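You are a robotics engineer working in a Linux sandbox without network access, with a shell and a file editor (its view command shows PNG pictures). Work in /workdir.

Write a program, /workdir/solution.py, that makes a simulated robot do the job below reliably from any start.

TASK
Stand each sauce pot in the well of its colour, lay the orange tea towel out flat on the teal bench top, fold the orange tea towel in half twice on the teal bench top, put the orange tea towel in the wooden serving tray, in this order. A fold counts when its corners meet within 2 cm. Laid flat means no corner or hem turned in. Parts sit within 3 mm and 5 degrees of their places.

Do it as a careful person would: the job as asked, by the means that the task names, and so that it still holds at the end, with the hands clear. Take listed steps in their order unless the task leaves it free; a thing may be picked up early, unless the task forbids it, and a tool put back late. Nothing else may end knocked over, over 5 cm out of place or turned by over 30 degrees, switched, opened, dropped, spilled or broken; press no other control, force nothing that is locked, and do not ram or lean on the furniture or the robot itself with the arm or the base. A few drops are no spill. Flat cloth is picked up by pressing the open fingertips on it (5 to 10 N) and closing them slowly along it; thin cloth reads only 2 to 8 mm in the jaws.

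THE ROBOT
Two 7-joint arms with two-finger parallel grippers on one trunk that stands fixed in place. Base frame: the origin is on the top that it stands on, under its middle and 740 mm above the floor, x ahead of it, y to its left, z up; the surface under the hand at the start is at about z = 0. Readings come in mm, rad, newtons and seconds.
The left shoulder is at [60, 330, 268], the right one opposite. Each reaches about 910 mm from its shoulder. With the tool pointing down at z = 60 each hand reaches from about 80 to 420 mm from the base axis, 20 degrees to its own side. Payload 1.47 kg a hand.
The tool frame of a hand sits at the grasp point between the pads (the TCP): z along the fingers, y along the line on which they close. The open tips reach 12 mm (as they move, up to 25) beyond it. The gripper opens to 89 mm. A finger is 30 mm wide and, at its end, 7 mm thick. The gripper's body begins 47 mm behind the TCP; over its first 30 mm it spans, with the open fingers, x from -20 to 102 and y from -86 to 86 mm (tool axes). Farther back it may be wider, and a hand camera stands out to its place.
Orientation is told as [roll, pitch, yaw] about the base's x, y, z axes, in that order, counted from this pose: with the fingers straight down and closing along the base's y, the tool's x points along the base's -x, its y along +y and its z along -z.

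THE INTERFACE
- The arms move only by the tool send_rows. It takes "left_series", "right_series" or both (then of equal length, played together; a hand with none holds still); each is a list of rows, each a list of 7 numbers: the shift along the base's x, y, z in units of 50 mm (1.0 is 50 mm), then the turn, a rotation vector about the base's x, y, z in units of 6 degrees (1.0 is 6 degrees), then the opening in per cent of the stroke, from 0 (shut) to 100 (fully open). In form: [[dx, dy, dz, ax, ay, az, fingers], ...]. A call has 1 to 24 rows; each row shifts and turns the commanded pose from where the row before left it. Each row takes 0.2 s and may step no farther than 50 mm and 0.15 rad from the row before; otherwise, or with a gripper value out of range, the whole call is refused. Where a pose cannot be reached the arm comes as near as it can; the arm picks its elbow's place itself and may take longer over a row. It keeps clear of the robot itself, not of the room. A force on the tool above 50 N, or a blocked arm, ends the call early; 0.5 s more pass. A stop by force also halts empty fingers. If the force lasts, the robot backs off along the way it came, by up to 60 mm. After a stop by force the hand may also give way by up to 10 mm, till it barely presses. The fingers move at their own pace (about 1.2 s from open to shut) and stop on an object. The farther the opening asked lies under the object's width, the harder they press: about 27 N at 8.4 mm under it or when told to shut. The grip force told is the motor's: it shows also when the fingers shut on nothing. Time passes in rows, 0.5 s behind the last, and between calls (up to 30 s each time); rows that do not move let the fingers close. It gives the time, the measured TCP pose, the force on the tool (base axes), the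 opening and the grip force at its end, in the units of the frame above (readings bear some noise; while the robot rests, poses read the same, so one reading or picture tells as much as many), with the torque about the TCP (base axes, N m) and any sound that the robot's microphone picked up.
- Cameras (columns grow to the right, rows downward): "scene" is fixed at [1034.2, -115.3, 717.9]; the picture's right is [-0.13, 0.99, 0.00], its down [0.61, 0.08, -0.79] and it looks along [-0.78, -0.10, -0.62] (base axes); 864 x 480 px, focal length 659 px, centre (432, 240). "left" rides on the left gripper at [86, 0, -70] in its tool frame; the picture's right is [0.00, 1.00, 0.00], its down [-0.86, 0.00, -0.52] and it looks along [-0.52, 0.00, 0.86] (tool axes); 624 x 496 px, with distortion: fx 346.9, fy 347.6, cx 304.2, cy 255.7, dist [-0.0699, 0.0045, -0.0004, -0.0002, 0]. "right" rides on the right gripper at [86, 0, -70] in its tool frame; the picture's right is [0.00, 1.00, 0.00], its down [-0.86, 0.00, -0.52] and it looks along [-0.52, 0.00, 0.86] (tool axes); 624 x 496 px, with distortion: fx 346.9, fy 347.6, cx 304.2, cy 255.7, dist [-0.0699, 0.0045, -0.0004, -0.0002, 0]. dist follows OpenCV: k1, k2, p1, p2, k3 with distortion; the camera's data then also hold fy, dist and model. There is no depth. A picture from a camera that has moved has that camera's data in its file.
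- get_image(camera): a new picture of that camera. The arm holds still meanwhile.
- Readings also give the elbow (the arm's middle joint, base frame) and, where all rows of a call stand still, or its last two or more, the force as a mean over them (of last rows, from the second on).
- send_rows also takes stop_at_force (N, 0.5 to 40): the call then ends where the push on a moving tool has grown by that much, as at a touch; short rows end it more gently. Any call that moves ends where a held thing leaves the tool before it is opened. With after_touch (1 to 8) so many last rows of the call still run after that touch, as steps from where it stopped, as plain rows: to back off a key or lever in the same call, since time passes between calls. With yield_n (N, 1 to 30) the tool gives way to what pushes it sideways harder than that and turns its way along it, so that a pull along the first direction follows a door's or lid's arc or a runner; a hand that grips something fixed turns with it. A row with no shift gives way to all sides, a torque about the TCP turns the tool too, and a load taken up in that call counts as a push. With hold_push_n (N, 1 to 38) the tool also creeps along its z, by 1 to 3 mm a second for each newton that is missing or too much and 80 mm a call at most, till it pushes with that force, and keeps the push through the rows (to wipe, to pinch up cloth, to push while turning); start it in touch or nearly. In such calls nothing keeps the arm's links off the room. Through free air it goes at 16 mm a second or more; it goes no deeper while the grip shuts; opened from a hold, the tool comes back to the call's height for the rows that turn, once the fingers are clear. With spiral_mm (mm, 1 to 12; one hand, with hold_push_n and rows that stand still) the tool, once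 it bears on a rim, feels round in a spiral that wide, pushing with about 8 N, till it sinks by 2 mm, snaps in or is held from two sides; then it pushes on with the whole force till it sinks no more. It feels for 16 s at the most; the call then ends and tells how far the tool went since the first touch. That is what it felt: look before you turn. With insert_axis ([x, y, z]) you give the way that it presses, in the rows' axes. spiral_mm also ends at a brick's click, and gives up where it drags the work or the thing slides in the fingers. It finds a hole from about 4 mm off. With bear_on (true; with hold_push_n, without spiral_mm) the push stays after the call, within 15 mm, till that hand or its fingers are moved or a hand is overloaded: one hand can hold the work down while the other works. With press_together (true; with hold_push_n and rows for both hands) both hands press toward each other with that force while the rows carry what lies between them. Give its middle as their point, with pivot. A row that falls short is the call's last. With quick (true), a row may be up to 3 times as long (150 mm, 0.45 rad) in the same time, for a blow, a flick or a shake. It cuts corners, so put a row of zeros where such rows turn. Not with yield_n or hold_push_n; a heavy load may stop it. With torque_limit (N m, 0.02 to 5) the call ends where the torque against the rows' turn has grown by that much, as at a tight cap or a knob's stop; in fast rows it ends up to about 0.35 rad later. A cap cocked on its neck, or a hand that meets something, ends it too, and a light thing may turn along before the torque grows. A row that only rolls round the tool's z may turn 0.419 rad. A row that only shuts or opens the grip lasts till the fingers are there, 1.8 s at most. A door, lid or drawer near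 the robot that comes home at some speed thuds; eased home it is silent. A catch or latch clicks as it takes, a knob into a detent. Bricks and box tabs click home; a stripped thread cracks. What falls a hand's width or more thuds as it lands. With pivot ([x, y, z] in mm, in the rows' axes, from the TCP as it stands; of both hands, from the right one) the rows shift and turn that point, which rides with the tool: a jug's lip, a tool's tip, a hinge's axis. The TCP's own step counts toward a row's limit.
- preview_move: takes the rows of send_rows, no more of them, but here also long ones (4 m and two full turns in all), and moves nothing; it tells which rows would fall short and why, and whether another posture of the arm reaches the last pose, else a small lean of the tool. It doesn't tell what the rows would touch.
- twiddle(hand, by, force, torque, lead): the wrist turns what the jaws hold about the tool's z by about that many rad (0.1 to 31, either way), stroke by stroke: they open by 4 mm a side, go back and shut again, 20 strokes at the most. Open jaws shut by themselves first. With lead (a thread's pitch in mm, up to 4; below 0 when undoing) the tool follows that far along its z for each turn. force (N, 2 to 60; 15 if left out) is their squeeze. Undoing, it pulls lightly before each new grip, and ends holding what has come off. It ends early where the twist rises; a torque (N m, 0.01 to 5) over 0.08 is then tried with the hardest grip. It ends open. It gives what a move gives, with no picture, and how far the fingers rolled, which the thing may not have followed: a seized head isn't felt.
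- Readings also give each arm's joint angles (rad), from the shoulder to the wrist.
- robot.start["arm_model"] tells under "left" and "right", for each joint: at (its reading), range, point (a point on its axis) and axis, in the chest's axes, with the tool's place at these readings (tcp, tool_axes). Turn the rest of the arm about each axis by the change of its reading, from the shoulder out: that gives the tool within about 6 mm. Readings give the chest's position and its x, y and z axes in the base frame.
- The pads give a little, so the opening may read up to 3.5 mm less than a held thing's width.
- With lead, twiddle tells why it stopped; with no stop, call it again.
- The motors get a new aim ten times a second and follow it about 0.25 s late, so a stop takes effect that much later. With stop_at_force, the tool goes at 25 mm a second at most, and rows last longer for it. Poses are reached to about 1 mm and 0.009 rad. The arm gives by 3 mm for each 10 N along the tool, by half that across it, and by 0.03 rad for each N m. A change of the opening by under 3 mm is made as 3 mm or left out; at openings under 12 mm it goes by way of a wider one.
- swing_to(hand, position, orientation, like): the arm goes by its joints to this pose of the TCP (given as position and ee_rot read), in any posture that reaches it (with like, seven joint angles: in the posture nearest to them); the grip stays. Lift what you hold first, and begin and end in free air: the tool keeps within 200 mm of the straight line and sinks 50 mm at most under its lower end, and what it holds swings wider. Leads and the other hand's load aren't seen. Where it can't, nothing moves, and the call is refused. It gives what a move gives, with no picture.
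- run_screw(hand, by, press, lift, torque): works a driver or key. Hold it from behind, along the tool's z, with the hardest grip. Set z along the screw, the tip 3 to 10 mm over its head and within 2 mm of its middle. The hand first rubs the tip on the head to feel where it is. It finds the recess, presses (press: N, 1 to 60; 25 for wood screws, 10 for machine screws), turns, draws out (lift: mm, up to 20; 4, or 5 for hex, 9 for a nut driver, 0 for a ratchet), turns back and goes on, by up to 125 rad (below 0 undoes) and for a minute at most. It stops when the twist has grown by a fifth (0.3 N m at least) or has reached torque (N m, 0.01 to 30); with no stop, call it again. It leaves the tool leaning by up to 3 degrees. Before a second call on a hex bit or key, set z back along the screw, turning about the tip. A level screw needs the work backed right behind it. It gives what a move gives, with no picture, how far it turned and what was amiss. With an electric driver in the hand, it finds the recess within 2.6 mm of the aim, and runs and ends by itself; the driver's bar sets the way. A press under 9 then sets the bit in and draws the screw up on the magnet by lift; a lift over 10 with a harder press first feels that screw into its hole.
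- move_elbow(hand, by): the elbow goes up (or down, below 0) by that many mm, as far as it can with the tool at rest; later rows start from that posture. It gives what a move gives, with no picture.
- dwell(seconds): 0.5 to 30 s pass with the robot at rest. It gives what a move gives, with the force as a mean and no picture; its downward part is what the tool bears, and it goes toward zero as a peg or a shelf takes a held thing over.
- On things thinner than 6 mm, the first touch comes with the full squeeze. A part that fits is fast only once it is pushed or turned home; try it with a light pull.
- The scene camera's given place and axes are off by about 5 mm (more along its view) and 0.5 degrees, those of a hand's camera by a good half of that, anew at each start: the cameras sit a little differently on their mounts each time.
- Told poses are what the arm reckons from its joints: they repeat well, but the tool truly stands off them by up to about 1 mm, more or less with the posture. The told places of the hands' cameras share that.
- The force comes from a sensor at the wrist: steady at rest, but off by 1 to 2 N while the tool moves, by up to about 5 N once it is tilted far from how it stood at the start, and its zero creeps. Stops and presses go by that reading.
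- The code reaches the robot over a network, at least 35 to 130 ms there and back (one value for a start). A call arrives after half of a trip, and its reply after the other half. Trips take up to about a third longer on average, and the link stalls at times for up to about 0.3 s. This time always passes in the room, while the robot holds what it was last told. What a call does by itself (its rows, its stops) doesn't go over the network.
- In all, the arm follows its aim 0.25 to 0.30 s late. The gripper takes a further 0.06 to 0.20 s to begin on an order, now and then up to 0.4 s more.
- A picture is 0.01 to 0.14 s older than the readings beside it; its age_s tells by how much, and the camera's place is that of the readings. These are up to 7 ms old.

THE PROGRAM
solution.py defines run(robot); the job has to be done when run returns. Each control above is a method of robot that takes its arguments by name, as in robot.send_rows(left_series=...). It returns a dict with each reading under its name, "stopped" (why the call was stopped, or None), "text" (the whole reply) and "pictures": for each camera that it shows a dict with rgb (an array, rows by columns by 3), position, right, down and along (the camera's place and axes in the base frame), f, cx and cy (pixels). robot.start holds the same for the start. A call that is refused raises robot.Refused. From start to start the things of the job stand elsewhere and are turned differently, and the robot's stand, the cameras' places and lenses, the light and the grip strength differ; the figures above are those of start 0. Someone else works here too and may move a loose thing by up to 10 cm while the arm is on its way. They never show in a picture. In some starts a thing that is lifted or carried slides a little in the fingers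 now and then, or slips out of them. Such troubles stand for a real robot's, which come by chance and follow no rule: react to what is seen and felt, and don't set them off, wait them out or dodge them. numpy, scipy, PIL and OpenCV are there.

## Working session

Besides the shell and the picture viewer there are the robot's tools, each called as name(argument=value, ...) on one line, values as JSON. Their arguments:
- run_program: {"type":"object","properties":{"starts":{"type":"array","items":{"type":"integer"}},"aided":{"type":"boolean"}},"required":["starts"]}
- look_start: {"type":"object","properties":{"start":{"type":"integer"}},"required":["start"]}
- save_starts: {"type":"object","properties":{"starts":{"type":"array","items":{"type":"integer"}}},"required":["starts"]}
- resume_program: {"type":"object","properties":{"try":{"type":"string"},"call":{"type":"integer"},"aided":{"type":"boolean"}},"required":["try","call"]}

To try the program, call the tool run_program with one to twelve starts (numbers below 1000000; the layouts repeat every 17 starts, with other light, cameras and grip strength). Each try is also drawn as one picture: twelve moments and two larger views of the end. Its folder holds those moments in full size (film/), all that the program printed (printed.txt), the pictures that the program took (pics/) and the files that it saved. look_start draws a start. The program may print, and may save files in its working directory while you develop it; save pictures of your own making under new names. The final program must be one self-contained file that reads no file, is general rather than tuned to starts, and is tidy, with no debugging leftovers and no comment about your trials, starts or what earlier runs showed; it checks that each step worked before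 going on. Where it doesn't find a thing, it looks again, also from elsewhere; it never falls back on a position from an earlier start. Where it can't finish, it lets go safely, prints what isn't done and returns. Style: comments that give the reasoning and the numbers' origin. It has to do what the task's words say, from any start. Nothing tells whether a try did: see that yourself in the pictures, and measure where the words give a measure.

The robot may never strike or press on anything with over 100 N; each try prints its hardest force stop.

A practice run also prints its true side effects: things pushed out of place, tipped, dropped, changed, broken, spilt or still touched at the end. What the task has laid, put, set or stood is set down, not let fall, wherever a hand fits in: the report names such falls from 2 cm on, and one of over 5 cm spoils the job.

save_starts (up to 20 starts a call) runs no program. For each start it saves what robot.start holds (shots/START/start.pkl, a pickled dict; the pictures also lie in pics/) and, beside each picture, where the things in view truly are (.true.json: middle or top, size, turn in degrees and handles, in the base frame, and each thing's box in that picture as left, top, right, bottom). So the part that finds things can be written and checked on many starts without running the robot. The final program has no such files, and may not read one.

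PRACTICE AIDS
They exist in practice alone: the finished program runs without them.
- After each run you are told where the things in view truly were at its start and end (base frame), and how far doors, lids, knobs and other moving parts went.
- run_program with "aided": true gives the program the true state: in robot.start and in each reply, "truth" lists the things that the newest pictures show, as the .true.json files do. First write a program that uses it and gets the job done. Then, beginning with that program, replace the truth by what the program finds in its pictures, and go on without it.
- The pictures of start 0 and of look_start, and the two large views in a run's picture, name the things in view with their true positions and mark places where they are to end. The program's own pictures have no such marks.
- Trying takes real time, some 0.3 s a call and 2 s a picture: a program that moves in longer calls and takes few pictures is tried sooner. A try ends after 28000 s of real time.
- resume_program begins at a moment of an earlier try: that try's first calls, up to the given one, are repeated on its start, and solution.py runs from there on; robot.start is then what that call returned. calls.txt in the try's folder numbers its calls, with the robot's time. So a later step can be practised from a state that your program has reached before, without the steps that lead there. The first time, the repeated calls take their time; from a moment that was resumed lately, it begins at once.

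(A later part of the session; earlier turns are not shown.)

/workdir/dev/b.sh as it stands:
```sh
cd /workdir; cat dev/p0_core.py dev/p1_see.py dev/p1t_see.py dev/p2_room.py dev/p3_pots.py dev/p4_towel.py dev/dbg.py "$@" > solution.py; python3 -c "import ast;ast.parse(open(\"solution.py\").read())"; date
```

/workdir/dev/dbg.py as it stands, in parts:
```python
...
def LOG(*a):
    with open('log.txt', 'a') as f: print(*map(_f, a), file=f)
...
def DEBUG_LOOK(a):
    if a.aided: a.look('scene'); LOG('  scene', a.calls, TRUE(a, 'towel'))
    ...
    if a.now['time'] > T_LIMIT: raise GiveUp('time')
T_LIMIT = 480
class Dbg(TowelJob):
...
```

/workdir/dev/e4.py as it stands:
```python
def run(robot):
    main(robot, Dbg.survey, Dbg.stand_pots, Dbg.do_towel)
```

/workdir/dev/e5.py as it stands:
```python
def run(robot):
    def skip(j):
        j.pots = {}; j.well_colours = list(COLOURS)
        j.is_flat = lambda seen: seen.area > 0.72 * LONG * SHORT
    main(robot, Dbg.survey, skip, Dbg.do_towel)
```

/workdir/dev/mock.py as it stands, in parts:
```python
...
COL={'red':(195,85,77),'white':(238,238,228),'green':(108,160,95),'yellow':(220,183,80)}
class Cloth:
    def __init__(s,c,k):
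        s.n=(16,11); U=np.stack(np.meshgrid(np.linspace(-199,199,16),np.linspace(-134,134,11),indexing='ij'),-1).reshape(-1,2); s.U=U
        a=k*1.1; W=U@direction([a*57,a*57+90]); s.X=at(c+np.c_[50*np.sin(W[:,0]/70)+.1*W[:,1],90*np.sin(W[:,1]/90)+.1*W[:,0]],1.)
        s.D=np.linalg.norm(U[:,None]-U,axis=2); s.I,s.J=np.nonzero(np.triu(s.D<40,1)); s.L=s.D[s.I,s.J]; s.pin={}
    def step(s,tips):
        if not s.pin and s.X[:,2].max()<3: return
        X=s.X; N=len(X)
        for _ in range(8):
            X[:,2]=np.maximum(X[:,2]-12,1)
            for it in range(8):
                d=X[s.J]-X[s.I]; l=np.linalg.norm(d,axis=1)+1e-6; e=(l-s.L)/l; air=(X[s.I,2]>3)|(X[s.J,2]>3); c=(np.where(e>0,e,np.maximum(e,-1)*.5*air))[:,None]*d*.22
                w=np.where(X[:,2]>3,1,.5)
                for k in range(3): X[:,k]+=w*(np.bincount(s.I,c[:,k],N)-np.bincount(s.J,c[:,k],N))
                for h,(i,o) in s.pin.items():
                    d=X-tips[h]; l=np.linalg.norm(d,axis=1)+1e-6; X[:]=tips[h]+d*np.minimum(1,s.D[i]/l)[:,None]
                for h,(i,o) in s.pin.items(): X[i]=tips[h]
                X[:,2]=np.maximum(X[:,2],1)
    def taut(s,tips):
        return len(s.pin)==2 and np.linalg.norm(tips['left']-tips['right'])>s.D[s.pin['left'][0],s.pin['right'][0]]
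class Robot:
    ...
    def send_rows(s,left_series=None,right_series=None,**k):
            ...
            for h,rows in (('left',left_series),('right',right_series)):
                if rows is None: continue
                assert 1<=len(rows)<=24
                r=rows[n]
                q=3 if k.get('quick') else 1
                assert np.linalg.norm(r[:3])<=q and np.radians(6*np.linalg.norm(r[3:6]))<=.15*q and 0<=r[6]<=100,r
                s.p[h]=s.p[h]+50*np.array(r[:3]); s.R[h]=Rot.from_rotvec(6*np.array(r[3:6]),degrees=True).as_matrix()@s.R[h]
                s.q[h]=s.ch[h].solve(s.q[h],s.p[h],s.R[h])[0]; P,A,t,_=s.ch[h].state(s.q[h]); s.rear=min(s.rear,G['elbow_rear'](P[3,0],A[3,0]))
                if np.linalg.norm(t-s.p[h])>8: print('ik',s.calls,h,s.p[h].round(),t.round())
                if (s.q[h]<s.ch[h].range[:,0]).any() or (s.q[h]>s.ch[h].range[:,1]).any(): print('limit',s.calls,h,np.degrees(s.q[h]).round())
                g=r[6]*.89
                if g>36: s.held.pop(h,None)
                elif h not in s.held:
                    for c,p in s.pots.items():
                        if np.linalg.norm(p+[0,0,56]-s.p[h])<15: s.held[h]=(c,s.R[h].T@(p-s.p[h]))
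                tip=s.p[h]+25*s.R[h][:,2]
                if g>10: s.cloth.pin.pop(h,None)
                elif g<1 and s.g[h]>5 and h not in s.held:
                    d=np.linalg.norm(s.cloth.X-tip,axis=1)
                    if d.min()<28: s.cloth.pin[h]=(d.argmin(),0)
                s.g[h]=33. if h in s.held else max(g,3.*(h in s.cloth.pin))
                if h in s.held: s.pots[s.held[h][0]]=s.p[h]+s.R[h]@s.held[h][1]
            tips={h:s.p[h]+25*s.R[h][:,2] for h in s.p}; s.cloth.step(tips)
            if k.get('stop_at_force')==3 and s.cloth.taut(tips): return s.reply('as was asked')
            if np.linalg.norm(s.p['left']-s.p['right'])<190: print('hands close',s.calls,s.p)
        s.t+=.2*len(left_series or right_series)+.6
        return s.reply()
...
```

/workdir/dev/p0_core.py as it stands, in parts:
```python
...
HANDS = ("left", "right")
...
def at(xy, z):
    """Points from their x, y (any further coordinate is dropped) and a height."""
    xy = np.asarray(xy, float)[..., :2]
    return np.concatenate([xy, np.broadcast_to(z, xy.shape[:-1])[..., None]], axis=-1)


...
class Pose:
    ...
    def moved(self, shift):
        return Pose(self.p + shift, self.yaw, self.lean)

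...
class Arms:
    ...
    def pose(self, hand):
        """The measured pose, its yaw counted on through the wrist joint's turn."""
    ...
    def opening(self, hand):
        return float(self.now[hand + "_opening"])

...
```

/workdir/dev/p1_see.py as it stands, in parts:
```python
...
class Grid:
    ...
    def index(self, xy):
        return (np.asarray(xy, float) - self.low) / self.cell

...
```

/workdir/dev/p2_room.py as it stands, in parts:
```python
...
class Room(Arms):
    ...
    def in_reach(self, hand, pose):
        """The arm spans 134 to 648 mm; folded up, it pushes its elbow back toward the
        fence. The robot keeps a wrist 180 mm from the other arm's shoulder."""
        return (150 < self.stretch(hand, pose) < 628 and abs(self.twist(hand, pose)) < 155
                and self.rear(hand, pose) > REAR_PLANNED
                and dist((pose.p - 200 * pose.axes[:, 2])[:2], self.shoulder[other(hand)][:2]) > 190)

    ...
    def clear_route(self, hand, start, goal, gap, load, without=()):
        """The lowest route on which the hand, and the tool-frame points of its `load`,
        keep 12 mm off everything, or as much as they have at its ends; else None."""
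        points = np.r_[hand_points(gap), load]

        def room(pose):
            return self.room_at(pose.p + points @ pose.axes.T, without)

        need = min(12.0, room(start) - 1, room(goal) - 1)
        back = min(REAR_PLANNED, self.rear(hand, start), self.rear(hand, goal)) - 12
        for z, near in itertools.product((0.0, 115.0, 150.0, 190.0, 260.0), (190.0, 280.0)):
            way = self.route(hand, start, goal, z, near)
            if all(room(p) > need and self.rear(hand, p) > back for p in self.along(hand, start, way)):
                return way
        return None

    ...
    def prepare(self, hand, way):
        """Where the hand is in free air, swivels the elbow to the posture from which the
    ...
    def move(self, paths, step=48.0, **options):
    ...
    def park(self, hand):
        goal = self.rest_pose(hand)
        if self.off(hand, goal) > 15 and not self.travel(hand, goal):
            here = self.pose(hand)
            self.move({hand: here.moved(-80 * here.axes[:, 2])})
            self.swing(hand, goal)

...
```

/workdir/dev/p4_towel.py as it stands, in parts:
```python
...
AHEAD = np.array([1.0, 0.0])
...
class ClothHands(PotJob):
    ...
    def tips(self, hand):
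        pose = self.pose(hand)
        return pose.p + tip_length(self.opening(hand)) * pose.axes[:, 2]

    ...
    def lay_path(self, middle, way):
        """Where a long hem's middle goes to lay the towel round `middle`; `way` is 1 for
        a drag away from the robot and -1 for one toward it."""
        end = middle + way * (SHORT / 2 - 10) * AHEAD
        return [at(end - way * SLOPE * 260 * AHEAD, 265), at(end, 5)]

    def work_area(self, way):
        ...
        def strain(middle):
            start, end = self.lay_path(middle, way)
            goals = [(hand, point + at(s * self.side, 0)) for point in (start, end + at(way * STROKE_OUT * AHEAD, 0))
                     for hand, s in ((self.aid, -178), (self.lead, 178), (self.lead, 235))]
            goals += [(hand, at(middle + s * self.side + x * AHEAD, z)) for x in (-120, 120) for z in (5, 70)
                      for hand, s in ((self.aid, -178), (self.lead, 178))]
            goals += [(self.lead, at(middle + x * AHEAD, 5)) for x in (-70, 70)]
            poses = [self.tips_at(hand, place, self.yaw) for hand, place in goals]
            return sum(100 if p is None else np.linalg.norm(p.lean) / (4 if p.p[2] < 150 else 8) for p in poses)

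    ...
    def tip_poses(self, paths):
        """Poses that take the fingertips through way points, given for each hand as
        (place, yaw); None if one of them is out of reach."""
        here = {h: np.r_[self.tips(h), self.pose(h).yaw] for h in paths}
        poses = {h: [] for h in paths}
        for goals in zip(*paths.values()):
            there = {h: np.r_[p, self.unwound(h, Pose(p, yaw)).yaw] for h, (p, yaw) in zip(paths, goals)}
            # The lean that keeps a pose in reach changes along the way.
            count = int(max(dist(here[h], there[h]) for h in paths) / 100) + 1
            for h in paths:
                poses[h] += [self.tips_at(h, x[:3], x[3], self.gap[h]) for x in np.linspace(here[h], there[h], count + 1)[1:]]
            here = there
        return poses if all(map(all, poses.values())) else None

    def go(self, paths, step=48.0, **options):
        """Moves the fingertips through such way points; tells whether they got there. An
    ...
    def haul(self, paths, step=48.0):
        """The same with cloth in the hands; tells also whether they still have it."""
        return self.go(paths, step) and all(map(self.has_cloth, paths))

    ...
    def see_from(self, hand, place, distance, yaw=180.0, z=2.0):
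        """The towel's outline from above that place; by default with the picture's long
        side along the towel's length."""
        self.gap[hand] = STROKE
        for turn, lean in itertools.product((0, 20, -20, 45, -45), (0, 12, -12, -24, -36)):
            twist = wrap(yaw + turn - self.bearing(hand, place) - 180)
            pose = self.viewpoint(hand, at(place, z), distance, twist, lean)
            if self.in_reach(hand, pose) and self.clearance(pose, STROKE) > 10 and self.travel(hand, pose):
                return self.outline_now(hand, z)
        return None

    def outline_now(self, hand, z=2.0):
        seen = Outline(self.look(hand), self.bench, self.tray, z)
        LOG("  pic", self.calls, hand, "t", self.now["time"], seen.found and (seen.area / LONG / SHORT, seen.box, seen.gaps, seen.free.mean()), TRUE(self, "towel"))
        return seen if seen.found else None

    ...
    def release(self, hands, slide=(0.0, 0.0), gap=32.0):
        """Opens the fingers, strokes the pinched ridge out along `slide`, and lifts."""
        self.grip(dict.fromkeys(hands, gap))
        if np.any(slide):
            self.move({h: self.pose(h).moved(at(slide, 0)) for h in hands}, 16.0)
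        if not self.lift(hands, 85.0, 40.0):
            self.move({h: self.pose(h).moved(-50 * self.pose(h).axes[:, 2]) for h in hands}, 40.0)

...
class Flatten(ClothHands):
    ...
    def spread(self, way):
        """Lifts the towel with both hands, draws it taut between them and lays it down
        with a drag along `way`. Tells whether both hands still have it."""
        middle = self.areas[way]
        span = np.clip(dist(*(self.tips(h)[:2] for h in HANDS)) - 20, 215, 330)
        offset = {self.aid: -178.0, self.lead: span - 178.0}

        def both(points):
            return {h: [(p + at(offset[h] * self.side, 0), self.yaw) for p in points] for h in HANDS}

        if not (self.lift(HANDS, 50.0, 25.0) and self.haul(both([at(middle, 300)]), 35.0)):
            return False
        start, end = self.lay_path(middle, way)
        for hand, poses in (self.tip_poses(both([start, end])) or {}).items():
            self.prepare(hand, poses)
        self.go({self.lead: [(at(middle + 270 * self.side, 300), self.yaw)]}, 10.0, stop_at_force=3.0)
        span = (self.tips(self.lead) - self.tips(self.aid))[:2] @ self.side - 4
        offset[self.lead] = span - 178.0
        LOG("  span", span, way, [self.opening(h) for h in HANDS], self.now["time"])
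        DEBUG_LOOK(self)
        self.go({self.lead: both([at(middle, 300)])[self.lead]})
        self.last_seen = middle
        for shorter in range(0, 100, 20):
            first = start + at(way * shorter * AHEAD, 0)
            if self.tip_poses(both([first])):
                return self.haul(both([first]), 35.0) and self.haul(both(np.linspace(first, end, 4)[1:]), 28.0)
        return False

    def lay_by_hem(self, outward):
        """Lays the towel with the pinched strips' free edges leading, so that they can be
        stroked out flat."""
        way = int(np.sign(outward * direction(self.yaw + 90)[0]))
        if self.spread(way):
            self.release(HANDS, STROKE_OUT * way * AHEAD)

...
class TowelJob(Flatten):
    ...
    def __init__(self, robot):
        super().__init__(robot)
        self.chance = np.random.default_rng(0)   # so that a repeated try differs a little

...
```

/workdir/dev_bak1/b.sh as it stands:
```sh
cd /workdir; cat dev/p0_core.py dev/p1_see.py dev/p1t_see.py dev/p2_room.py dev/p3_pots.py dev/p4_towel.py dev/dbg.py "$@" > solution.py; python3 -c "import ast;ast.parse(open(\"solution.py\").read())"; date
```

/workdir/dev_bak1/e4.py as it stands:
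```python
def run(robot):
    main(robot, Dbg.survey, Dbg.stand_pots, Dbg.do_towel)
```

```bash
cd /workdir; python3 - <<'E'
p='dev/p2_room.py'; s=open(p).read()
s=s.replace("return (150 < self.stretch","return (160 < self.stretch")
s=s.replace("(190.0, 280.0)):","(190.0, 280.0, 380.0)):")
open(p,'w').write(s)
p='dev/p4_towel.py'; s=open(p).read()
s=s.replace("for h in paths) / 100) + 1","for h in paths) / 70) + 1")
s=s.replace('''            self.move({h: self.pose(h).moved(at(slide, 0)) for h in hands}, 16.0)
''','''            any(self.go({h: [(self.tips(h) + at(slide, 0) * part, self.pose(h).yaw)] for h in hands}, 16.0) for part in (1.0, 0.5))
''')
a=s.index("        start, end = self.lay_path(middle, way)\n        for hand, poses in"); b=s.index("    def lay_by_hem(")
s=s[:a]+'''        self.go({self.lead: [(at(middle + 270 * self.side, 300), self.yaw)]}, 10.0, stop_at_force=3.0)
        span = (self.tips(self.lead) - self.tips(self.aid))[:2] @ self.side - 4
        offset[self.lead] = span - 178.0
        LOG("  span", span, way, [self.opening(h) for h in HANDS], self.now["time"])
        DEBUG_LOOK(self)
        self.go({self.lead: [(self.tips(self.lead) - at(35 * self.side, 0), self.yaw)]})   # slack for the swivels
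        self.last_seen = middle
        start, end = self.lay_path(middle, way)
        for late, early in sorted(itertools.product(range(0, 81, 20), repeat=2), key=sum):
            path = np.linspace(start + at(way * late * AHEAD, 0), end - at(way * early * AHEAD, 0), 4)
            poses = self.tip_poses(both(path))
            if poses:
                LOG("  lay", late, early, [self.prepare(hand, poses[hand]) for hand in HANDS])
                return self.haul(both(path[:1]), 35.0) and self.haul(both(path[1:]), 28.0)
        return False

'''+s[b:]
s=s.replace('''                return self.outline_now(hand, z)
        return None
''','''                return self.outline_now(hand, z)
        self.park(hand)
        return None
''')
s=s.replace("        self.chance = np.random","        self.crease = AHEAD\n        self.chance = np.random")
open(p,'w').write(s)
p='dev/mock.py'; s=open(p).read()
s=s.replace("print('ik',","once('ik',").replace("print('limit',","once('limit',").replace("print('hands close',","once('hands close',").replace("class Cloth:","SAID=set()\ndef once(*a):\n    if (a[0],a[1]//15) not in SAID: SAID.add((a[0],a[1]//15)); print(*a)\nclass Cloth:")
open(p,'w').write(s)
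E
sh dev/b.sh dev/e5.py; export OMP_NUM_THREADS=1 OPENBLAS_NUM_THREADS=1; (M=a python3 dev/mock.py 0 11 12 > /tmp/ma.txt 2>&1 &  M=b python3 dev/mock.py 13 4 5 > /tmp/mb.txt 2>&1; wait); cat /tmp/ma.txt /tmp/mb.txt | cut -c1-500; grep -hE "^(area|  lay|FLAT|FOLD|TRAY)" /tmp/mock[ab]/log.txt | cut -c1-100 | tr '\n' ';'
```

```text
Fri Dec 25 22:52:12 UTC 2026
0 t=213 165 swings 4 rear -137 0; done 213 16.2;  [188.7, 494.4, 294.3, 232.8]
11 t=219 170 swings 9 rear -175 0; done 219 36.2;  [468.9, 486.2, 376.9, 311.4]
ik 117 right [ 474. -305.  133.] [ 487. -296.  149.]
12 t=227 171 swings 10 rear -163 0; done 227 55.3;  [576.2, 384.6, 355.8, 628.7]
13 t=254 195 swings 5 rear -149 0; done 254 20.9;  [601.4, 669.2, 399.3, 267.4]
4 t=221 165 swings 4 rear -135 0; done 221 35.5;  [575.8, 720.6, 477.3, 818.4]
5 t=233 175 swings 14 rear -155 0; done 233 55.4;  [508.2, 306.7, 513.3, 103.9]
area 1 [314,-154] 46.6 33.1;area -1 [299,-259] 31.2 10.2;FLATTEN heap 12.2;FLATTEN trailed 47.5;  lay 0 0 (0.423 0.657);FLATTEN hem 103;  lay 0 0 (0.0716 8.62);FOLD1 144;FOLD2 174;TRAY right [356,-20] 174 179 [0.02,1.0] 12.2;area 1 [316,-52] 11.6 0.585;area -1 [316,-307] 12.7 1.73;FLATTEN heap 11.6;FLATTEN trailed 48.4;  lay 0 0 (0.476 0.0761);FLATTEN hem 106;  lay 0 0 (0.4 7.81);FOLD1 146;FOLD2 177;TRAY left [341,69] -5.12 -184 [-0.07,-1.0] 25.2;
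```

```bash
cd /workdir; sed -i 's/T_LIMIT = 480/T_LIMIT = 420/' dev/dbg.py; sh dev/b.sh dev/e4.py
```

```text
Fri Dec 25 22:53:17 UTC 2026
```

run_program(starts=[0,1,2,3,4,5,7,9,11,12,13,15], aided=true)

```text
start 0: the program ran to its end; ended at 474 s after 311 calls; force stops 0; side effects: none; picture: runs/016_start0/film.png
truly, at the start (base frame, mm): wooden serving tray middle [315.0, 2.0, 16.0], turned 147.0 degrees; chilli sauce pot middle [140.0, -229.0, 30.0], turned 8.0 degrees; garlic sauce pot middle [127.0, -590.0, 30.0], turned -80.0 degrees; mint sauce pot middle [235.0, -384.0, 30.0], turned 55.0 degrees; mango sauce pot middle [4.0, -208.0, 30.0], turned 60.0 degrees; orange tea towel middle [434.0, -449.0, 29.0], its own corners [[491.0, -539.0, 7.0], [401.0, -488.0, 1.0], [467.0, -402.0, 1.0], [462.0, -511.0, 45.0]], 15% lying open; teal bench top top [200.0, -100.0, 0.0], turned 90.0 degrees; serving tray top [332.0, 28.0, 6.0], turned 147.0 degrees
truly, at the end (base frame, mm): wooden serving tray middle [316.0, 2.0, 16.0], turned 147.0 degrees; chilli sauce pot middle [309.0, -143.0, 36.0], turned -135.0 degrees; garlic sauce pot middle [267.0, -117.0, 36.0], turned -10.0 degrees; mint sauce pot middle [228.0, -90.0, 36.0], turned 127.0 degrees; mango sauce pot middle [187.0, -63.0, 36.0], turned -38.0 degrees; orange tea towel middle [333.0, -426.0, 12.0], its own corners [[353.0, -264.0, 1.0], [329.0, -584.0, 1.0], [308.0, -569.0, 1.0], [381.0, -349.0, 1.0]], 37% lying open; teal bench top top [200.0, -100.0, 0.0], turned 90.0 degrees; serving tray top [333.0, 27.0, 6.0], turned 147.0 degrees
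GIVEUP time

start 1: the program ran to its end; ended at 534 s after 334 calls; force stops 0; side effects: none; picture: runs/016_start1/film.png
truly, at the start (base frame, mm): wooden serving tray middle [299.0, 352.0, 16.0], turned -164.0 degrees; chilli sauce pot middle [142.0, -191.0, 30.0], turned -109.0 degrees; garlic sauce pot middle [49.0, 97.0, 30.0], turned -7.0 degrees; mint sauce pot middle [134.0, 53.0, 30.0], turned 180.0 degrees; mango sauce pot middle [367.0, 42.0, 30.0], turned 150.0 degrees; orange tea towel middle [406.0, -228.0, 25.0], its own corners [[474.0, -292.0, 16.0], [384.0, -271.0, 1.0], [428.0, -193.0, 27.0], [475.0, -288.0, 44.0]], 19% lying open; teal bench top top [200.0, 100.0, 0.0], turned 90.0 degrees; serving tray top [290.0, 381.0, 6.0], turned -164.0 degrees
truly, at the end (base frame, mm): wooden serving tray middle [300.0, 351.0, 16.0], turned -164.0 degrees; chilli sauce pot middle [405.0, 251.0, 36.0], turned -11.0 degrees; garlic sauce pot middle [358.0, 238.0, 36.0], turned -45.0 degrees; mint sauce pot middle [311.0, 224.0, 36.0], turned -128.0 degrees; mango sauce pot middle [265.0, 211.0, 36.0], turned -161.0 degrees; orange tea towel middle [327.0, -195.0, 13.0], its own corners [[345.0, -344.0, 1.0], [379.0, -75.0, 5.0], [349.0, -18.0, 1.0], [332.0, -360.0, 1.0]], 26% lying open; teal bench top top [200.0, 100.0, 0.0], turned 90.0 degrees; serving tray top [291.0, 381.0, 6.0], turned -164.0 degrees
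GIVEUP time

start 2: the program ran to its end; ended at 448 s after 280 calls; force stops 0; side effects: none; picture: runs/016_start2/film.png
truly, at the start (base frame, mm): wooden serving tray middle [335.0, 169.0, 16.0], turned -131.0 degrees; chilli sauce pot middle [10.0, -235.0, 30.0], turned -164.0 degrees; garlic sauce pot middle [175.0, -246.0, 30.0], turned 37.0 degrees; mint sauce pot middle [38.0, -81.0, 30.0], turned -168.0 degrees; mango sauce pot middle [275.0, -89.0, 30.0], turned 121.0 degrees; orange tea towel middle [449.0, -344.0, 28.0], its own corners [[487.0, -450.0, 6.0], [397.0, -357.0, 1.0], [527.0, -293.0, 8.0], [471.0, -416.0, 34.0]], 17% lying open; teal bench top top [200.0, 0.0, 0.0], turned 90.0 degrees; serving tray top [311.0, 189.0, 6.0], turned -131.0 degrees
truly, at the end (base frame, mm): wooden serving tray middle [335.0, 170.0, 16.0], turned -130.0 degrees; chilli sauce pot middle [478.0, 145.0, 36.0], turned -43.0 degrees; garlic sauce pot middle [447.0, 108.0, 36.0], turned 86.0 degrees; mint sauce pot middle [415.0, 71.0, 36.0], turned -61.0 degrees; mango sauce pot middle [383.0, 34.0, 36.0], turned 141.0 degrees; orange tea towel middle [375.0, -339.0, 2.0], its own corners [[258.0, -142.0, 11.0], [227.0, -528.0, 5.0], [500.0, -539.0, 2.0], [521.0, -150.0, 3.0]], 97% lying open; teal bench top top [200.0, 0.0, 0.0], turned 90.0 degrees; serving tray top [312.0, 190.0, 6.0], turned -130.0 degrees
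GIVEUP time

start 3: the program ran to its end; ended at 635 s after 484 calls; force stops 0; side effects: none; picture: runs/016_start3/film.png
truly, at the start (base frame, mm): wooden serving tray middle [296.0, 346.0, 16.0], turned -173.0 degrees; chilli sauce pot middle [114.0, -611.0, 30.0], turned -29.0 degrees; garlic sauce pot middle [187.0, -378.0, 30.0], turned -73.0 degrees; mint sauce pot middle [166.0, -239.0, 30.0], turned 95.0 degrees; mango sauce pot middle [197.0, -84.0, 30.0], turned -78.0 degrees; orange tea towel middle [377.0, -481.0, 22.0], its own corners [[418.0, -584.0, 15.0], [346.0, -497.0, 1.0], [434.0, -456.0, 19.0], [328.0, -570.0, 38.0]], 25% lying open; teal bench top top [200.0, -100.0, 0.0], turned 90.0 degrees; serving tray top [293.0, 377.0, 6.0], turned -173.0 degrees
truly, at the end (base frame, mm): wooden serving tray middle [296.0, 346.0, 16.0], turned -173.0 degrees; chilli sauce pot middle [114.0, -611.0, 30.0], turned -29.0 degrees; garlic sauce pot middle [187.0, -378.0, 30.0], turned -73.0 degrees; mint sauce pot middle [286.0, 219.0, 36.0], turned 68.0 degrees; mango sauce pot middle [238.0, 212.0, 36.0], turned -56.0 degrees; orange tea towel middle [377.0, -481.0, 22.0], its own corners [[418.0, -584.0, 15.0], [346.0, -497.0, 1.0], [434.0, -456.0, 19.0], [328.0, -570.0, 38.0]], 25% lying open; teal bench top top [200.0, -100.0, 0.0], turned 90.0 degrees; serving tray top [292.0, 376.0, 6.0], turned -173.0 degrees
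GIVEUP not in their wells: red, white

start 4: the program ran to its end; ended at 441 s after 273 calls; force stops 0; side effects: none; picture: runs/016_start4/film.png
truly, at the start (base frame, mm): wooden serving tray middle [328.0, 26.0, 16.0], turned -29.0 degrees; chilli sauce pot middle [254.0, -401.0, 30.0], turned 113.0 degrees; garlic sauce pot middle [193.0, -552.0, 30.0], turned 173.0 degrees; mint sauce pot middle [58.0, -199.0, 30.0], turned -154.0 degrees; mango sauce pot middle [130.0, -652.0, 30.0], turned -167.0 degrees; orange tea towel middle [409.0, -433.0, 31.0], its own corners [[481.0, -505.0, 12.0], [385.0, -460.0, 1.0], [430.0, -402.0, 3.0], [465.0, -504.0, 30.0]], 14% lying open; teal bench top top [200.0, -100.0, 0.0], turned 90.0 degrees; serving tray top [313.0, -1.0, 6.0], turned -29.0 degrees
truly, at the end (base frame, mm): wooden serving tray middle [328.0, 26.0, 16.0], turned -29.0 degrees; chilli sauce pot middle [325.0, 171.0, 36.0], turned -164.0 degrees; garlic sauce pot middle [369.0, 148.0, 36.0], turned -121.0 degrees; mint sauce pot middle [410.0, 123.0, 36.0], turned 124.0 degrees; mango sauce pot middle [453.0, 100.0, 36.0], turned -87.0 degrees; orange tea towel middle [340.0, -440.0, 14.0], its own corners [[330.0, -591.0, 15.0], [361.0, -229.0, 1.0], [324.0, -449.0, 1.0], [267.0, -582.0, 8.0]], 28% lying open; teal bench top top [200.0, -100.0, 0.0], turned 90.0 degrees; serving tray top [313.0, -1.0, 6.0], turned -29.0 degrees
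GIVEUP time

start 5: the program ran to its end; ended at 569 s after 356 calls; force stops 0; side effects: none; picture: runs/016_start5/film.png
truly, at the start (base frame, mm): wooden serving tray middle [296.0, 358.0, 16.0], turned 176.0 degrees; chilli sauce pot middle [202.0, -255.0, 30.0], turned 144.0 degrees; garlic sauce pot middle [148.0, -28.0, 30.0], turned -109.0 degrees; mint sauce pot middle [46.0, -230.0, 30.0], turned -71.0 degrees; mango sauce pot middle [179.0, 141.0, 30.0], turned 63.0 degrees; orange tea towel middle [385.0, -144.0, 23.0], its own corners [[450.0, -245.0, 23.0], [361.0, -162.0, 1.0], [464.0, -102.0, 23.0], [346.0, -229.0, 13.0]], 26% lying open; serving tray top [298.0, 389.0, 6.0], turned 176.0 degrees
truly, at the end (base frame, mm): wooden serving tray middle [297.0, 357.0, 16.0], turned 176.0 degrees; chilli sauce pot middle [362.0, 228.0, 36.0], turned 161.0 degrees; garlic sauce pot middle [313.0, 231.0, 36.0], turned -55.0 degrees; mint sauce pot middle [265.0, 234.0, 36.0], turned -176.0 degrees; mango sauce pot middle [216.0, 238.0, 36.0], turned 63.0 degrees; orange tea towel middle [130.0, -7.0, 11.0], its own corners [[138.0, -224.0, 1.0], [100.0, 112.0, 1.0], [63.0, 202.0, 7.0], [148.0, -162.0, 33.0]], 32% lying open; teal bench top top [150.0, 150.0, 0.0], turned 90.0 degrees; serving tray top [299.0, 388.0, 6.0], turned 176.0 degrees
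GIVEUP time

start 7: the program ran to its end; ended at 453 s after 292 calls; force stops 0; side effects: none; picture: runs/016_start7/film.png
truly, at the start (base frame, mm): wooden serving tray middle [326.0, 53.0, 16.0], turned 76.0 degrees; chilli sauce pot middle [73.0, -140.0, 30.0], turned 63.0 degrees; garlic sauce pot middle [67.0, -592.0, 30.0], turned -2.0 degrees; mint sauce pot middle [238.0, -127.0, 30.0], turned 66.0 degrees; mango sauce pot middle [227.0, -293.0, 30.0], turned 114.0 degrees; orange tea towel middle [420.0, -427.0, 23.0], its own corners [[474.0, -524.0, 14.0], [390.0, -451.0, 1.0], [474.0, -384.0, 19.0], [394.0, -511.0, 32.0]], 25% lying open; serving tray top [356.0, 45.0, 6.0], turned 76.0 degrees
truly, at the end (base frame, mm): wooden serving tray middle [326.0, 53.0, 16.0], turned 76.0 degrees; chilli sauce pot middle [188.0, 13.0, 36.0], turned 52.0 degrees; garlic sauce pot middle [198.0, 60.0, 36.0], turned 156.0 degrees; mint sauce pot middle [212.0, 107.0, 36.0], turned 88.0 degrees; mango sauce pot middle [223.0, 153.0, 36.0], turned 82.0 degrees; orange tea towel middle [444.0, -362.0, 7.0], its own corners [[271.0, -525.0, 17.0], [459.0, -336.0, 2.0], [488.0, -172.0, 10.0], [528.0, -514.0, 14.0]], 45% lying open; teal bench top top [200.0, -100.0, 0.0], turned 90.0 degrees; serving tray top [356.0, 45.0, 6.0], turned 76.0 degrees
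GIVEUP time

start 9: the program ran to its end; ended at 454 s after 286 calls; force stops 0; side effects: none; picture: runs/016_start9/film.png
truly, at the start (base frame, mm): wooden serving tray middle [327.0, 374.0, 16.0], turned -133.0 degrees; chilli sauce pot middle [179.0, -20.0, 30.0], turned 134.0 degrees; garlic sauce pot middle [218.0, 66.0, 30.0], turned -47.0 degrees; mint sauce pot middle [400.0, 53.0, 30.0], turned -94.0 degrees; mango sauce pot middle [313.0, -27.0, 30.0], turned 93.0 degrees; orange tea towel middle [452.0, -210.0, 26.0], its own corners [[527.0, -298.0, 25.0], [425.0, -216.0, 1.0], [506.0, -192.0, 28.0], [456.0, -290.0, 51.0]], 21% lying open; teal bench top top [200.0, 100.0, 0.0], turned 90.0 degrees; serving tray top [305.0, 395.0, 6.0], turned -133.0 degrees
truly, at the end (base frame, mm): wooden serving tray middle [327.0, 373.0, 16.0], turned -134.0 degrees; chilli sauce pot middle [467.0, 338.0, 36.0], turned -144.0 degrees; garlic sauce pot middle [435.0, 304.0, 36.0], turned 28.0 degrees; mint sauce pot middle [400.0, 268.0, 36.0], turned -34.0 degrees; mango sauce pot middle [367.0, 233.0, 36.0], turned 110.0 degrees; orange tea towel middle [377.0, -30.0, 4.0], its own corners [[511.0, 157.0, 14.0], [477.0, -212.0, 1.0], [239.0, -218.0, 14.0], [279.0, 164.0, 15.0]], 83% lying open; teal bench top top [200.0, 100.0, 0.0], turned 90.0 degrees; serving tray top [305.0, 394.0, 6.0], turned -134.0 degrees
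GIVEUP time

start 11: the program ran to its end; ended at 777 s after 519 calls; force stops 0; side effects: none; picture: runs/016_start11/film.png
truly, at the start (base frame, mm): wooden serving tray middle [256.0, 500.0, 16.0], turned 86.0 degrees; chilli sauce pot middle [216.0, -24.0, 30.0], turned -127.0 degrees; garlic sauce pot middle [143.0, -2.0, 30.0], turned -38.0 degrees; mint sauce pot middle [141.0, 155.0, 30.0], turned -158.0 degrees; mango sauce pot middle [257.0, 293.0, 30.0], turned 77.0 degrees; orange tea towel middle [380.0, -130.0, 28.0], its own corners [[404.0, -228.0, 6.0], [342.0, -149.0, 1.0], [441.0, -108.0, 12.0], [377.0, -206.0, 42.0]], 17% lying open; teal bench top top [200.0, 150.0, 0.0], turned 90.0 degrees; serving tray top [286.0, 497.0, 6.0], turned 86.0 degrees
truly, at the end (base frame, mm): wooden serving tray middle [254.0, 500.0, 16.0], turned 85.0 degrees; chilli sauce pot middle [122.0, 440.0, 36.0], turned -27.0 degrees; garlic sauce pot middle [127.0, 487.0, 36.0], turned 123.0 degrees; mint sauce pot middle [286.0, 189.0, 17.0], turned 150.0 degrees; mango sauce pot middle [257.0, 293.0, 30.0], turned 77.0 degrees; orange tea towel middle [380.0, -130.0, 28.0], its own corners [[404.0, -228.0, 6.0], [342.0, -149.0, 1.0], [441.0, -108.0, 12.0], [377.0, -206.0, 42.0]], 17% lying open; teal bench top top [200.0, 150.0, 0.0], turned 90.0 degrees; serving tray top [284.0, 498.0, 6.0], turned 85.0 degrees
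GIVEUP not in their wells: green, yellow

start 12: the program ran to its end; ended at 470 s after 295 calls; force stops 0; side effects: none; picture: runs/016_start12/film.png
truly, at the start (base frame, mm): wooden serving tray middle [347.0, 223.0, 16.0], turned -1.0 degrees; chilli sauce pot middle [202.0, -222.0, 30.0], turned -130.0 degrees; garlic sauce pot middle [242.0, -27.0, 30.0], turned -39.0 degrees; mint sauce pot middle [108.0, 111.0, 30.0], turned -158.0 degrees; mango sauce pot middle [91.0, -188.0, 30.0], turned -128.0 degrees; orange tea towel middle [392.0, -268.0, 23.0], its own corners [[451.0, -355.0, 13.0], [366.0, -292.0, 1.0], [438.0, -226.0, 24.0], [358.0, -344.0, 1.0]], 25% lying open; teal bench top top [150.0, 100.0, 0.0], turned 90.0 degrees; serving tray top [347.0, 192.0, 6.0], turned -1.0 degrees
truly, at the end (base frame, mm): wooden serving tray middle [348.0, 223.0, 16.0], turned -1.0 degrees; chilli sauce pot middle [277.0, 350.0, 36.0], turned -85.0 degrees; garlic sauce pot middle [325.0, 349.0, 36.0], turned 28.0 degrees; mint sauce pot middle [374.0, 347.0, 36.0], turned -69.0 degrees; mango sauce pot middle [423.0, 347.0, 36.0], turned -159.0 degrees; orange tea towel middle [306.0, -199.0, 11.0], its own corners [[320.0, -19.0, 1.0], [308.0, -392.0, 25.0], [271.0, -370.0, 1.0], [316.0, -88.0, 39.0]], 31% lying open; teal bench top top [150.0, 100.0, 0.0], turned 90.0 degrees; serving tray top [347.0, 192.0, 6.0], turned -1.0 degrees
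GIVEUP time

start 13: the program ran to its end; ended at 442 s after 275 calls; force stops 0; side effects: none; picture: runs/016_start13/film.png
truly, at the start (base frame, mm): wooden serving tray middle [167.0, 76.0, 16.0], turned 179.0 degrees; chilli sauce pot middle [100.0, -636.0, 30.0], turned -94.0 degrees; garlic sauce pot middle [234.0, -717.0, 30.0], turned 145.0 degrees; mint sauce pot middle [179.0, -446.0, 30.0], turned -157.0 degrees; mango sauce pot middle [172.0, -303.0, 30.0], turned 83.0 degrees; orange tea towel middle [373.0, -614.0, 25.0], its own corners [[446.0, -718.0, 19.0], [351.0, -634.0, 1.0], [419.0, -594.0, 19.0], [328.0, -699.0, 1.0]], 23% lying open; teal bench top top [150.0, -250.0, 0.0], turned 90.0 degrees; serving tray top [167.0, 107.0, 6.0], turned 179.0 degrees
truly, at the end (base frame, mm): wooden serving tray middle [167.0, 76.0, 16.0], turned 179.0 degrees; chilli sauce pot middle [238.0, -50.0, 36.0], turned 16.0 degrees; garlic sauce pot middle [190.0, -50.0, 36.0], turned -125.0 degrees; mint sauce pot middle [141.0, -49.0, 36.0], turned -130.0 degrees; mango sauce pot middle [91.0, -48.0, 36.0], turned 102.0 degrees; orange tea towel middle [304.0, -365.0, 11.0], its own corners [[358.0, -525.0, 1.0], [326.0, -185.0, 4.0], [328.0, -172.0, 1.0], [372.0, -531.0, 8.0]], 35% lying open; teal bench top top [150.0, -250.0, 0.0], turned 90.0 degrees; serving tray top [167.0, 107.0, 6.0], turned 179.0 degrees
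GIVEUP time

start 15: the program ran to its end; ended at 496 s after 351 calls; force stops 0; side effects: none; picture: runs/016_start15/film.png
truly, at the start (base frame, mm): wooden serving tray middle [286.0, 318.0, 16.0], turned 18.0 degrees; chilli sauce pot middle [232.0, -383.0, 30.0], turned -61.0 degrees; garlic sauce pot middle [272.0, -183.0, 30.0], turned 45.0 degrees; mint sauce pot middle [64.0, -213.0, 30.0], turned -126.0 degrees; mango sauce pot middle [322.0, -10.0, 30.0], turned -19.0 degrees; orange tea towel middle [385.0, -353.0, 28.0], its own corners [[431.0, -444.0, 4.0], [357.0, -383.0, 1.0], [444.0, -304.0, 1.0], [397.0, -433.0, 42.0]], 17% lying open; teal bench top top [200.0, 0.0, 0.0], turned 90.0 degrees; serving tray top [296.0, 288.0, 6.0], turned 18.0 degrees
truly, at the end (base frame, mm): wooden serving tray middle [288.0, 319.0, 16.0], turned 18.0 degrees; chilli sauce pot middle [181.0, 416.0, 36.0], turned -84.0 degrees; garlic sauce pot middle [227.0, 431.0, 36.0], turned 130.0 degrees; mint sauce pot middle [274.0, 446.0, 36.0], turned -117.0 degrees; mango sauce pot middle [319.0, 460.0, 36.0], turned 60.0 degrees; orange tea towel middle [372.0, -325.0, 5.0], its own corners [[436.0, -498.0, 1.0], [530.0, -170.0, 12.0], [270.0, -123.0, 11.0], [260.0, -472.0, 1.0]], 86% lying open; teal bench top top [200.0, 0.0, 0.0], turned 90.0 degrees; serving tray top [297.0, 290.0, 6.0], turned 18.0 degrees
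GIVEUP time
```

```bash
cd /workdir; for k in 3 11; do echo "== $k"; grep -vE "^(survey|   swivel|mount|   ELBOW)" runs/016_start$k/log.txt | sed -E 's/\{.*//' | cut -c1-125 | sed -n 1,200p | awk 'NR>=9 && NR<=34'; done; for r in runs/016*; do echo $r $(grep -c "^take" $r/log.txt) $(grep -c spiral $r/log.txt) $(grep -c "   STOP.*blocked" $r/log.txt) $(grep -m1 "^FLATTEN" $r/log.txt); done
```

```text
== 3
plan white right [194,-378,55] 160 30 [340,223,61] 164 116
take white right 0.55 [218,-393] [189,-376] 
plan white right [190,-379,55] 159 30 [340,223,61] 164 138
take white right 0.58 [221,-387] [185,-377] 
plan white right [190,-379,55] 159 30 [340,223,61] 164 162
take white right 0.573 [217,-393] [185,-377] 
plan white right [189,-379,55] 159 30 [340,223,61] 164 187
take white right 0.593 [220,-386] [185,-377] 
plan white right [189,-379,55] 159 30 [340,223,61] 164 211
take white right 0.579 [217,-393] [185,-377] 
plan white right [190,-379,55] 159 30 [340,223,61] 164 235
take white right 0.575 [218,-393] [186,-377] 
plan white right [189,-379,55] 159 30 [340,223,61] 164 259
take white right 0.572 [216,-393] [185,-377] 
plan white right [190,-379,55] 159 30 [340,223,61] 164 283
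take white right 0.593 [216,-394] [185,-377] 
plan white right [190,-379,55] 159 30 [340,223,61] 164 306
take white right 0.575 [218,-393] [185,-377] 
plan white right [190,-379,55] 159 30 [340,223,61] 164 330
take white right 0.593 [218,-393] [185,-377] 
plan white right [190,-379,55] 159 30 [340,223,61] 164 354
take white right 0.557 [221,-387] [185,-377] 
plan white right [190,-379,55] 159 30 [340,223,61] 164 379
take white right 0.547 [218,-394] [186,-377] 
plan white right [190,-379,55] 159 30 [340,223,61] 164 404
take white right 0.556 [217,-393] [185,-377] 
== 11
left_mean force: [-0.25, 0.03, 6.69]
left_torque: [-0.52, -0.3, 0.05]
left_open
plan white left [148,-1,56] 115 15 [129,488,62] 276 116
take white left 1 [143,1] [147,1] 
   FENCE left -38 -199 [163,17,83] [130,472,152]
   no travel 77 left [143,-1,81] [130,472,152] 276 [15.0,0.0]
rim white [-1.31,2.16] 0.099 [0.0,1.0,0.0,0.0] drop 7.5 [133,448,130] 
lowered [0.4,-0.8,23.7] [-0.5,-0.7,0.5] True
   STOP 87 stopped in row 4 (left hand): it sank and bears again, or is held from two sides; the commanded pose is now th
spiral 1.84 time: 150.9
left_position: [127.4, 486.2, 71.0]
left_ee_rot: [-0.004, -0.272, -1.463]
left_contact_force: [-0.2, 0.0, 0.6]
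left_mean force: [-0.54, -2.28, 4.8]
left_torque: [-0.02, -0.05, 0.0]
left_op
plan green left [147,155,56] 116 15 [131,538,62] 281 153
take green left 1 [141,158] [146,157] 
   STOP 113 stopped in row 5 (left hand): the held thing left the tool; the commanded pose is now the measured one
   no travel 113 left [282,157,95] [134,522,152] 281 [15.0,0.0]
plan green left [295,188,55] 149 30 [130,540,61] 281 199
take green left 0.63 [331,170] [291,191] 
plan green left [294,188,55] 149 30 [130,540,61] 281 229
take green left 0.63 [330,169] [290,191] 
plan green left [295,188,55] 149 30 [130,540,61] 281 256
runs/016_start0 5 0 0 FLATTEN heap 236
runs/016_start1 4 0 2 FLATTEN heap 177
runs/016_start11 24 2 0
runs/016_start12 6 0 0 FLATTEN heap 172
runs/016_start13 4 0 0 FLATTEN heap 172
runs/016_start15 6 0 0 FLATTEN heap 261
runs/016_start2 5 0 0 FLATTEN heap 199
runs/016_start3 24 0 0
runs/016_start4 4 0 0 FLATTEN heap 181
runs/016_start5 4 0 5 FLATTEN heap 162
runs/016_start7 4 0 0 FLATTEN heap 198
runs/016_start9 4 0 0 FLATTEN heap 158
```

```bash
cd /workdir; ls runs/016_start3/pics | grep png | sed -n 17,24p | tr '\n' ' '; ls runs/016_start11/pics | grep png | sed -n 18,36p | tr '\n' ' '; cat dev/mont.py; for k in 1 5; do grep -B2 -A1 "STOP.*blocked" runs/016_start$k/log.txt | sed -E 's/\{.*//' | cut -c1-140; done
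```

```text
045_right.png 049_right.png 060_right.png 076_left.png 087_left.png 100_right.png 105_left.png 106_right.png 055_left.png 067_left.png 082_left.png 101_left.png 125_left.png 143_left.png 144_right.png 146_left.png 147_right.png 149_left.png 150_right.png 152_left.png 153_right.png 159_left.png 164_left.png 165_right.png 167_left.png 168_right.png 170_left.png import sys, cv2, numpy as np, os
def mont(out, files, cols=2, scale=1.0):
    ims=[]
    for f in files:
        im=cv2.imread(f) if isinstance(f,str) else f
        if scale!=1: im=cv2.resize(im,None,fx=scale,fy=scale,interpolation=cv2.INTER_AREA if scale<1 else cv2.INTER_CUBIC)
        if isinstance(f,str): cv2.putText(im,'/'.join([p for p in f.split('/') if p not in('runs','pics')])[:-4],(4,14),0,0.45,(0,255,255),1)
        ims.append(im)
    H=max(i.shape[0] for i in ims); W=max(i.shape[1] for i in ims)
    rows=(len(ims)+cols-1)//cols
    o=np.zeros((rows*H,cols*W,3),np.uint8)
    for k,i in enumerate(ims): o[k//cols*H:k//cols*H+i.shape[0],k%cols*W:k%cols*W+i.shape[1]]=i
    cv2.imwrite(out,o)
if __name__=='__main__':
    mont(sys.argv[1],sys.argv[4:],int(sys.argv[2]),float(sys.argv[3]))
   swivel right 67.6 10.3 0.856
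  lay 0 0 (0.119 11.7)
   STOP 211 stopped in row 8 (right hand): the arm was blocked (upper arm on something outside); the commanded pose is now
   ELBOW 211 right [-130,-249,482]
--
   swivel right 69.4 10.7 0.281
  lay 0 0 (0.098 12.5)
   STOP 326 stopped in row 7 (right hand): the arm was blocked (upper arm on something outside); the commanded pose is now
   ELBOW 326 right [-132,-228,471]
   no travel 266 right [124,-228,288] [232,22,380] 135 [-24.0,0.0]
   no travel 266 right [124,-228,288] [328,-627,380] 132 [0.0,0.0]
   STOP 268 stopped (right hand): the arm was blocked (upper arm on something outside); the commanded pose is now the meas
   no travel 268 right [138,-237,380] [328,-627,380] 132 [0.0,0.0]
   STOP 270 stopped (right hand): the arm was blocked (upper arm on something outside); the commanded pose is now the meas
   swivel left 1.61 0.0342 0.586
   swivel right 10.8 5.26 0.945
   STOP 275 stopped in row 1 (right hand): the arm was blocked (upper arm on something outside); the commanded pose is now
   swivel right 10.6 5.59 0.583
--
   OFF 328 right [175,-327,26] [161,-327,26] 90.1 [-0.8,32.0]
   OFF 329 right [175,-327,26] [176,-327,105] 90.1 [-0.7,32.0]
   STOP 330 stopped in row 1 (right hand): the arm was blocked (hand on the robot's body); the commanded pose is now the m
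  pic 333 right t 528 (0.511 ([227,-111] 84.8 [428,201]) [124,93,10,14] 0.957) 
--
GIVEUP time
   no travel 354 right [124,-212,281] [328,-627,380] 132 [0.0,0.0]
   STOP 356 stopped (right hand): the arm was blocked (upper arm on something outside); the commanded pose is now the meas
done 568 40.5
```

```bash
cd /workdir; python3 dev/mont.py v/a.png 3 0.85 runs/016_start3/pics/100_right.png runs/016_start11/pics/159_left.png runs/016_start11/pics/149_left.png
```

```text
(no output)
```

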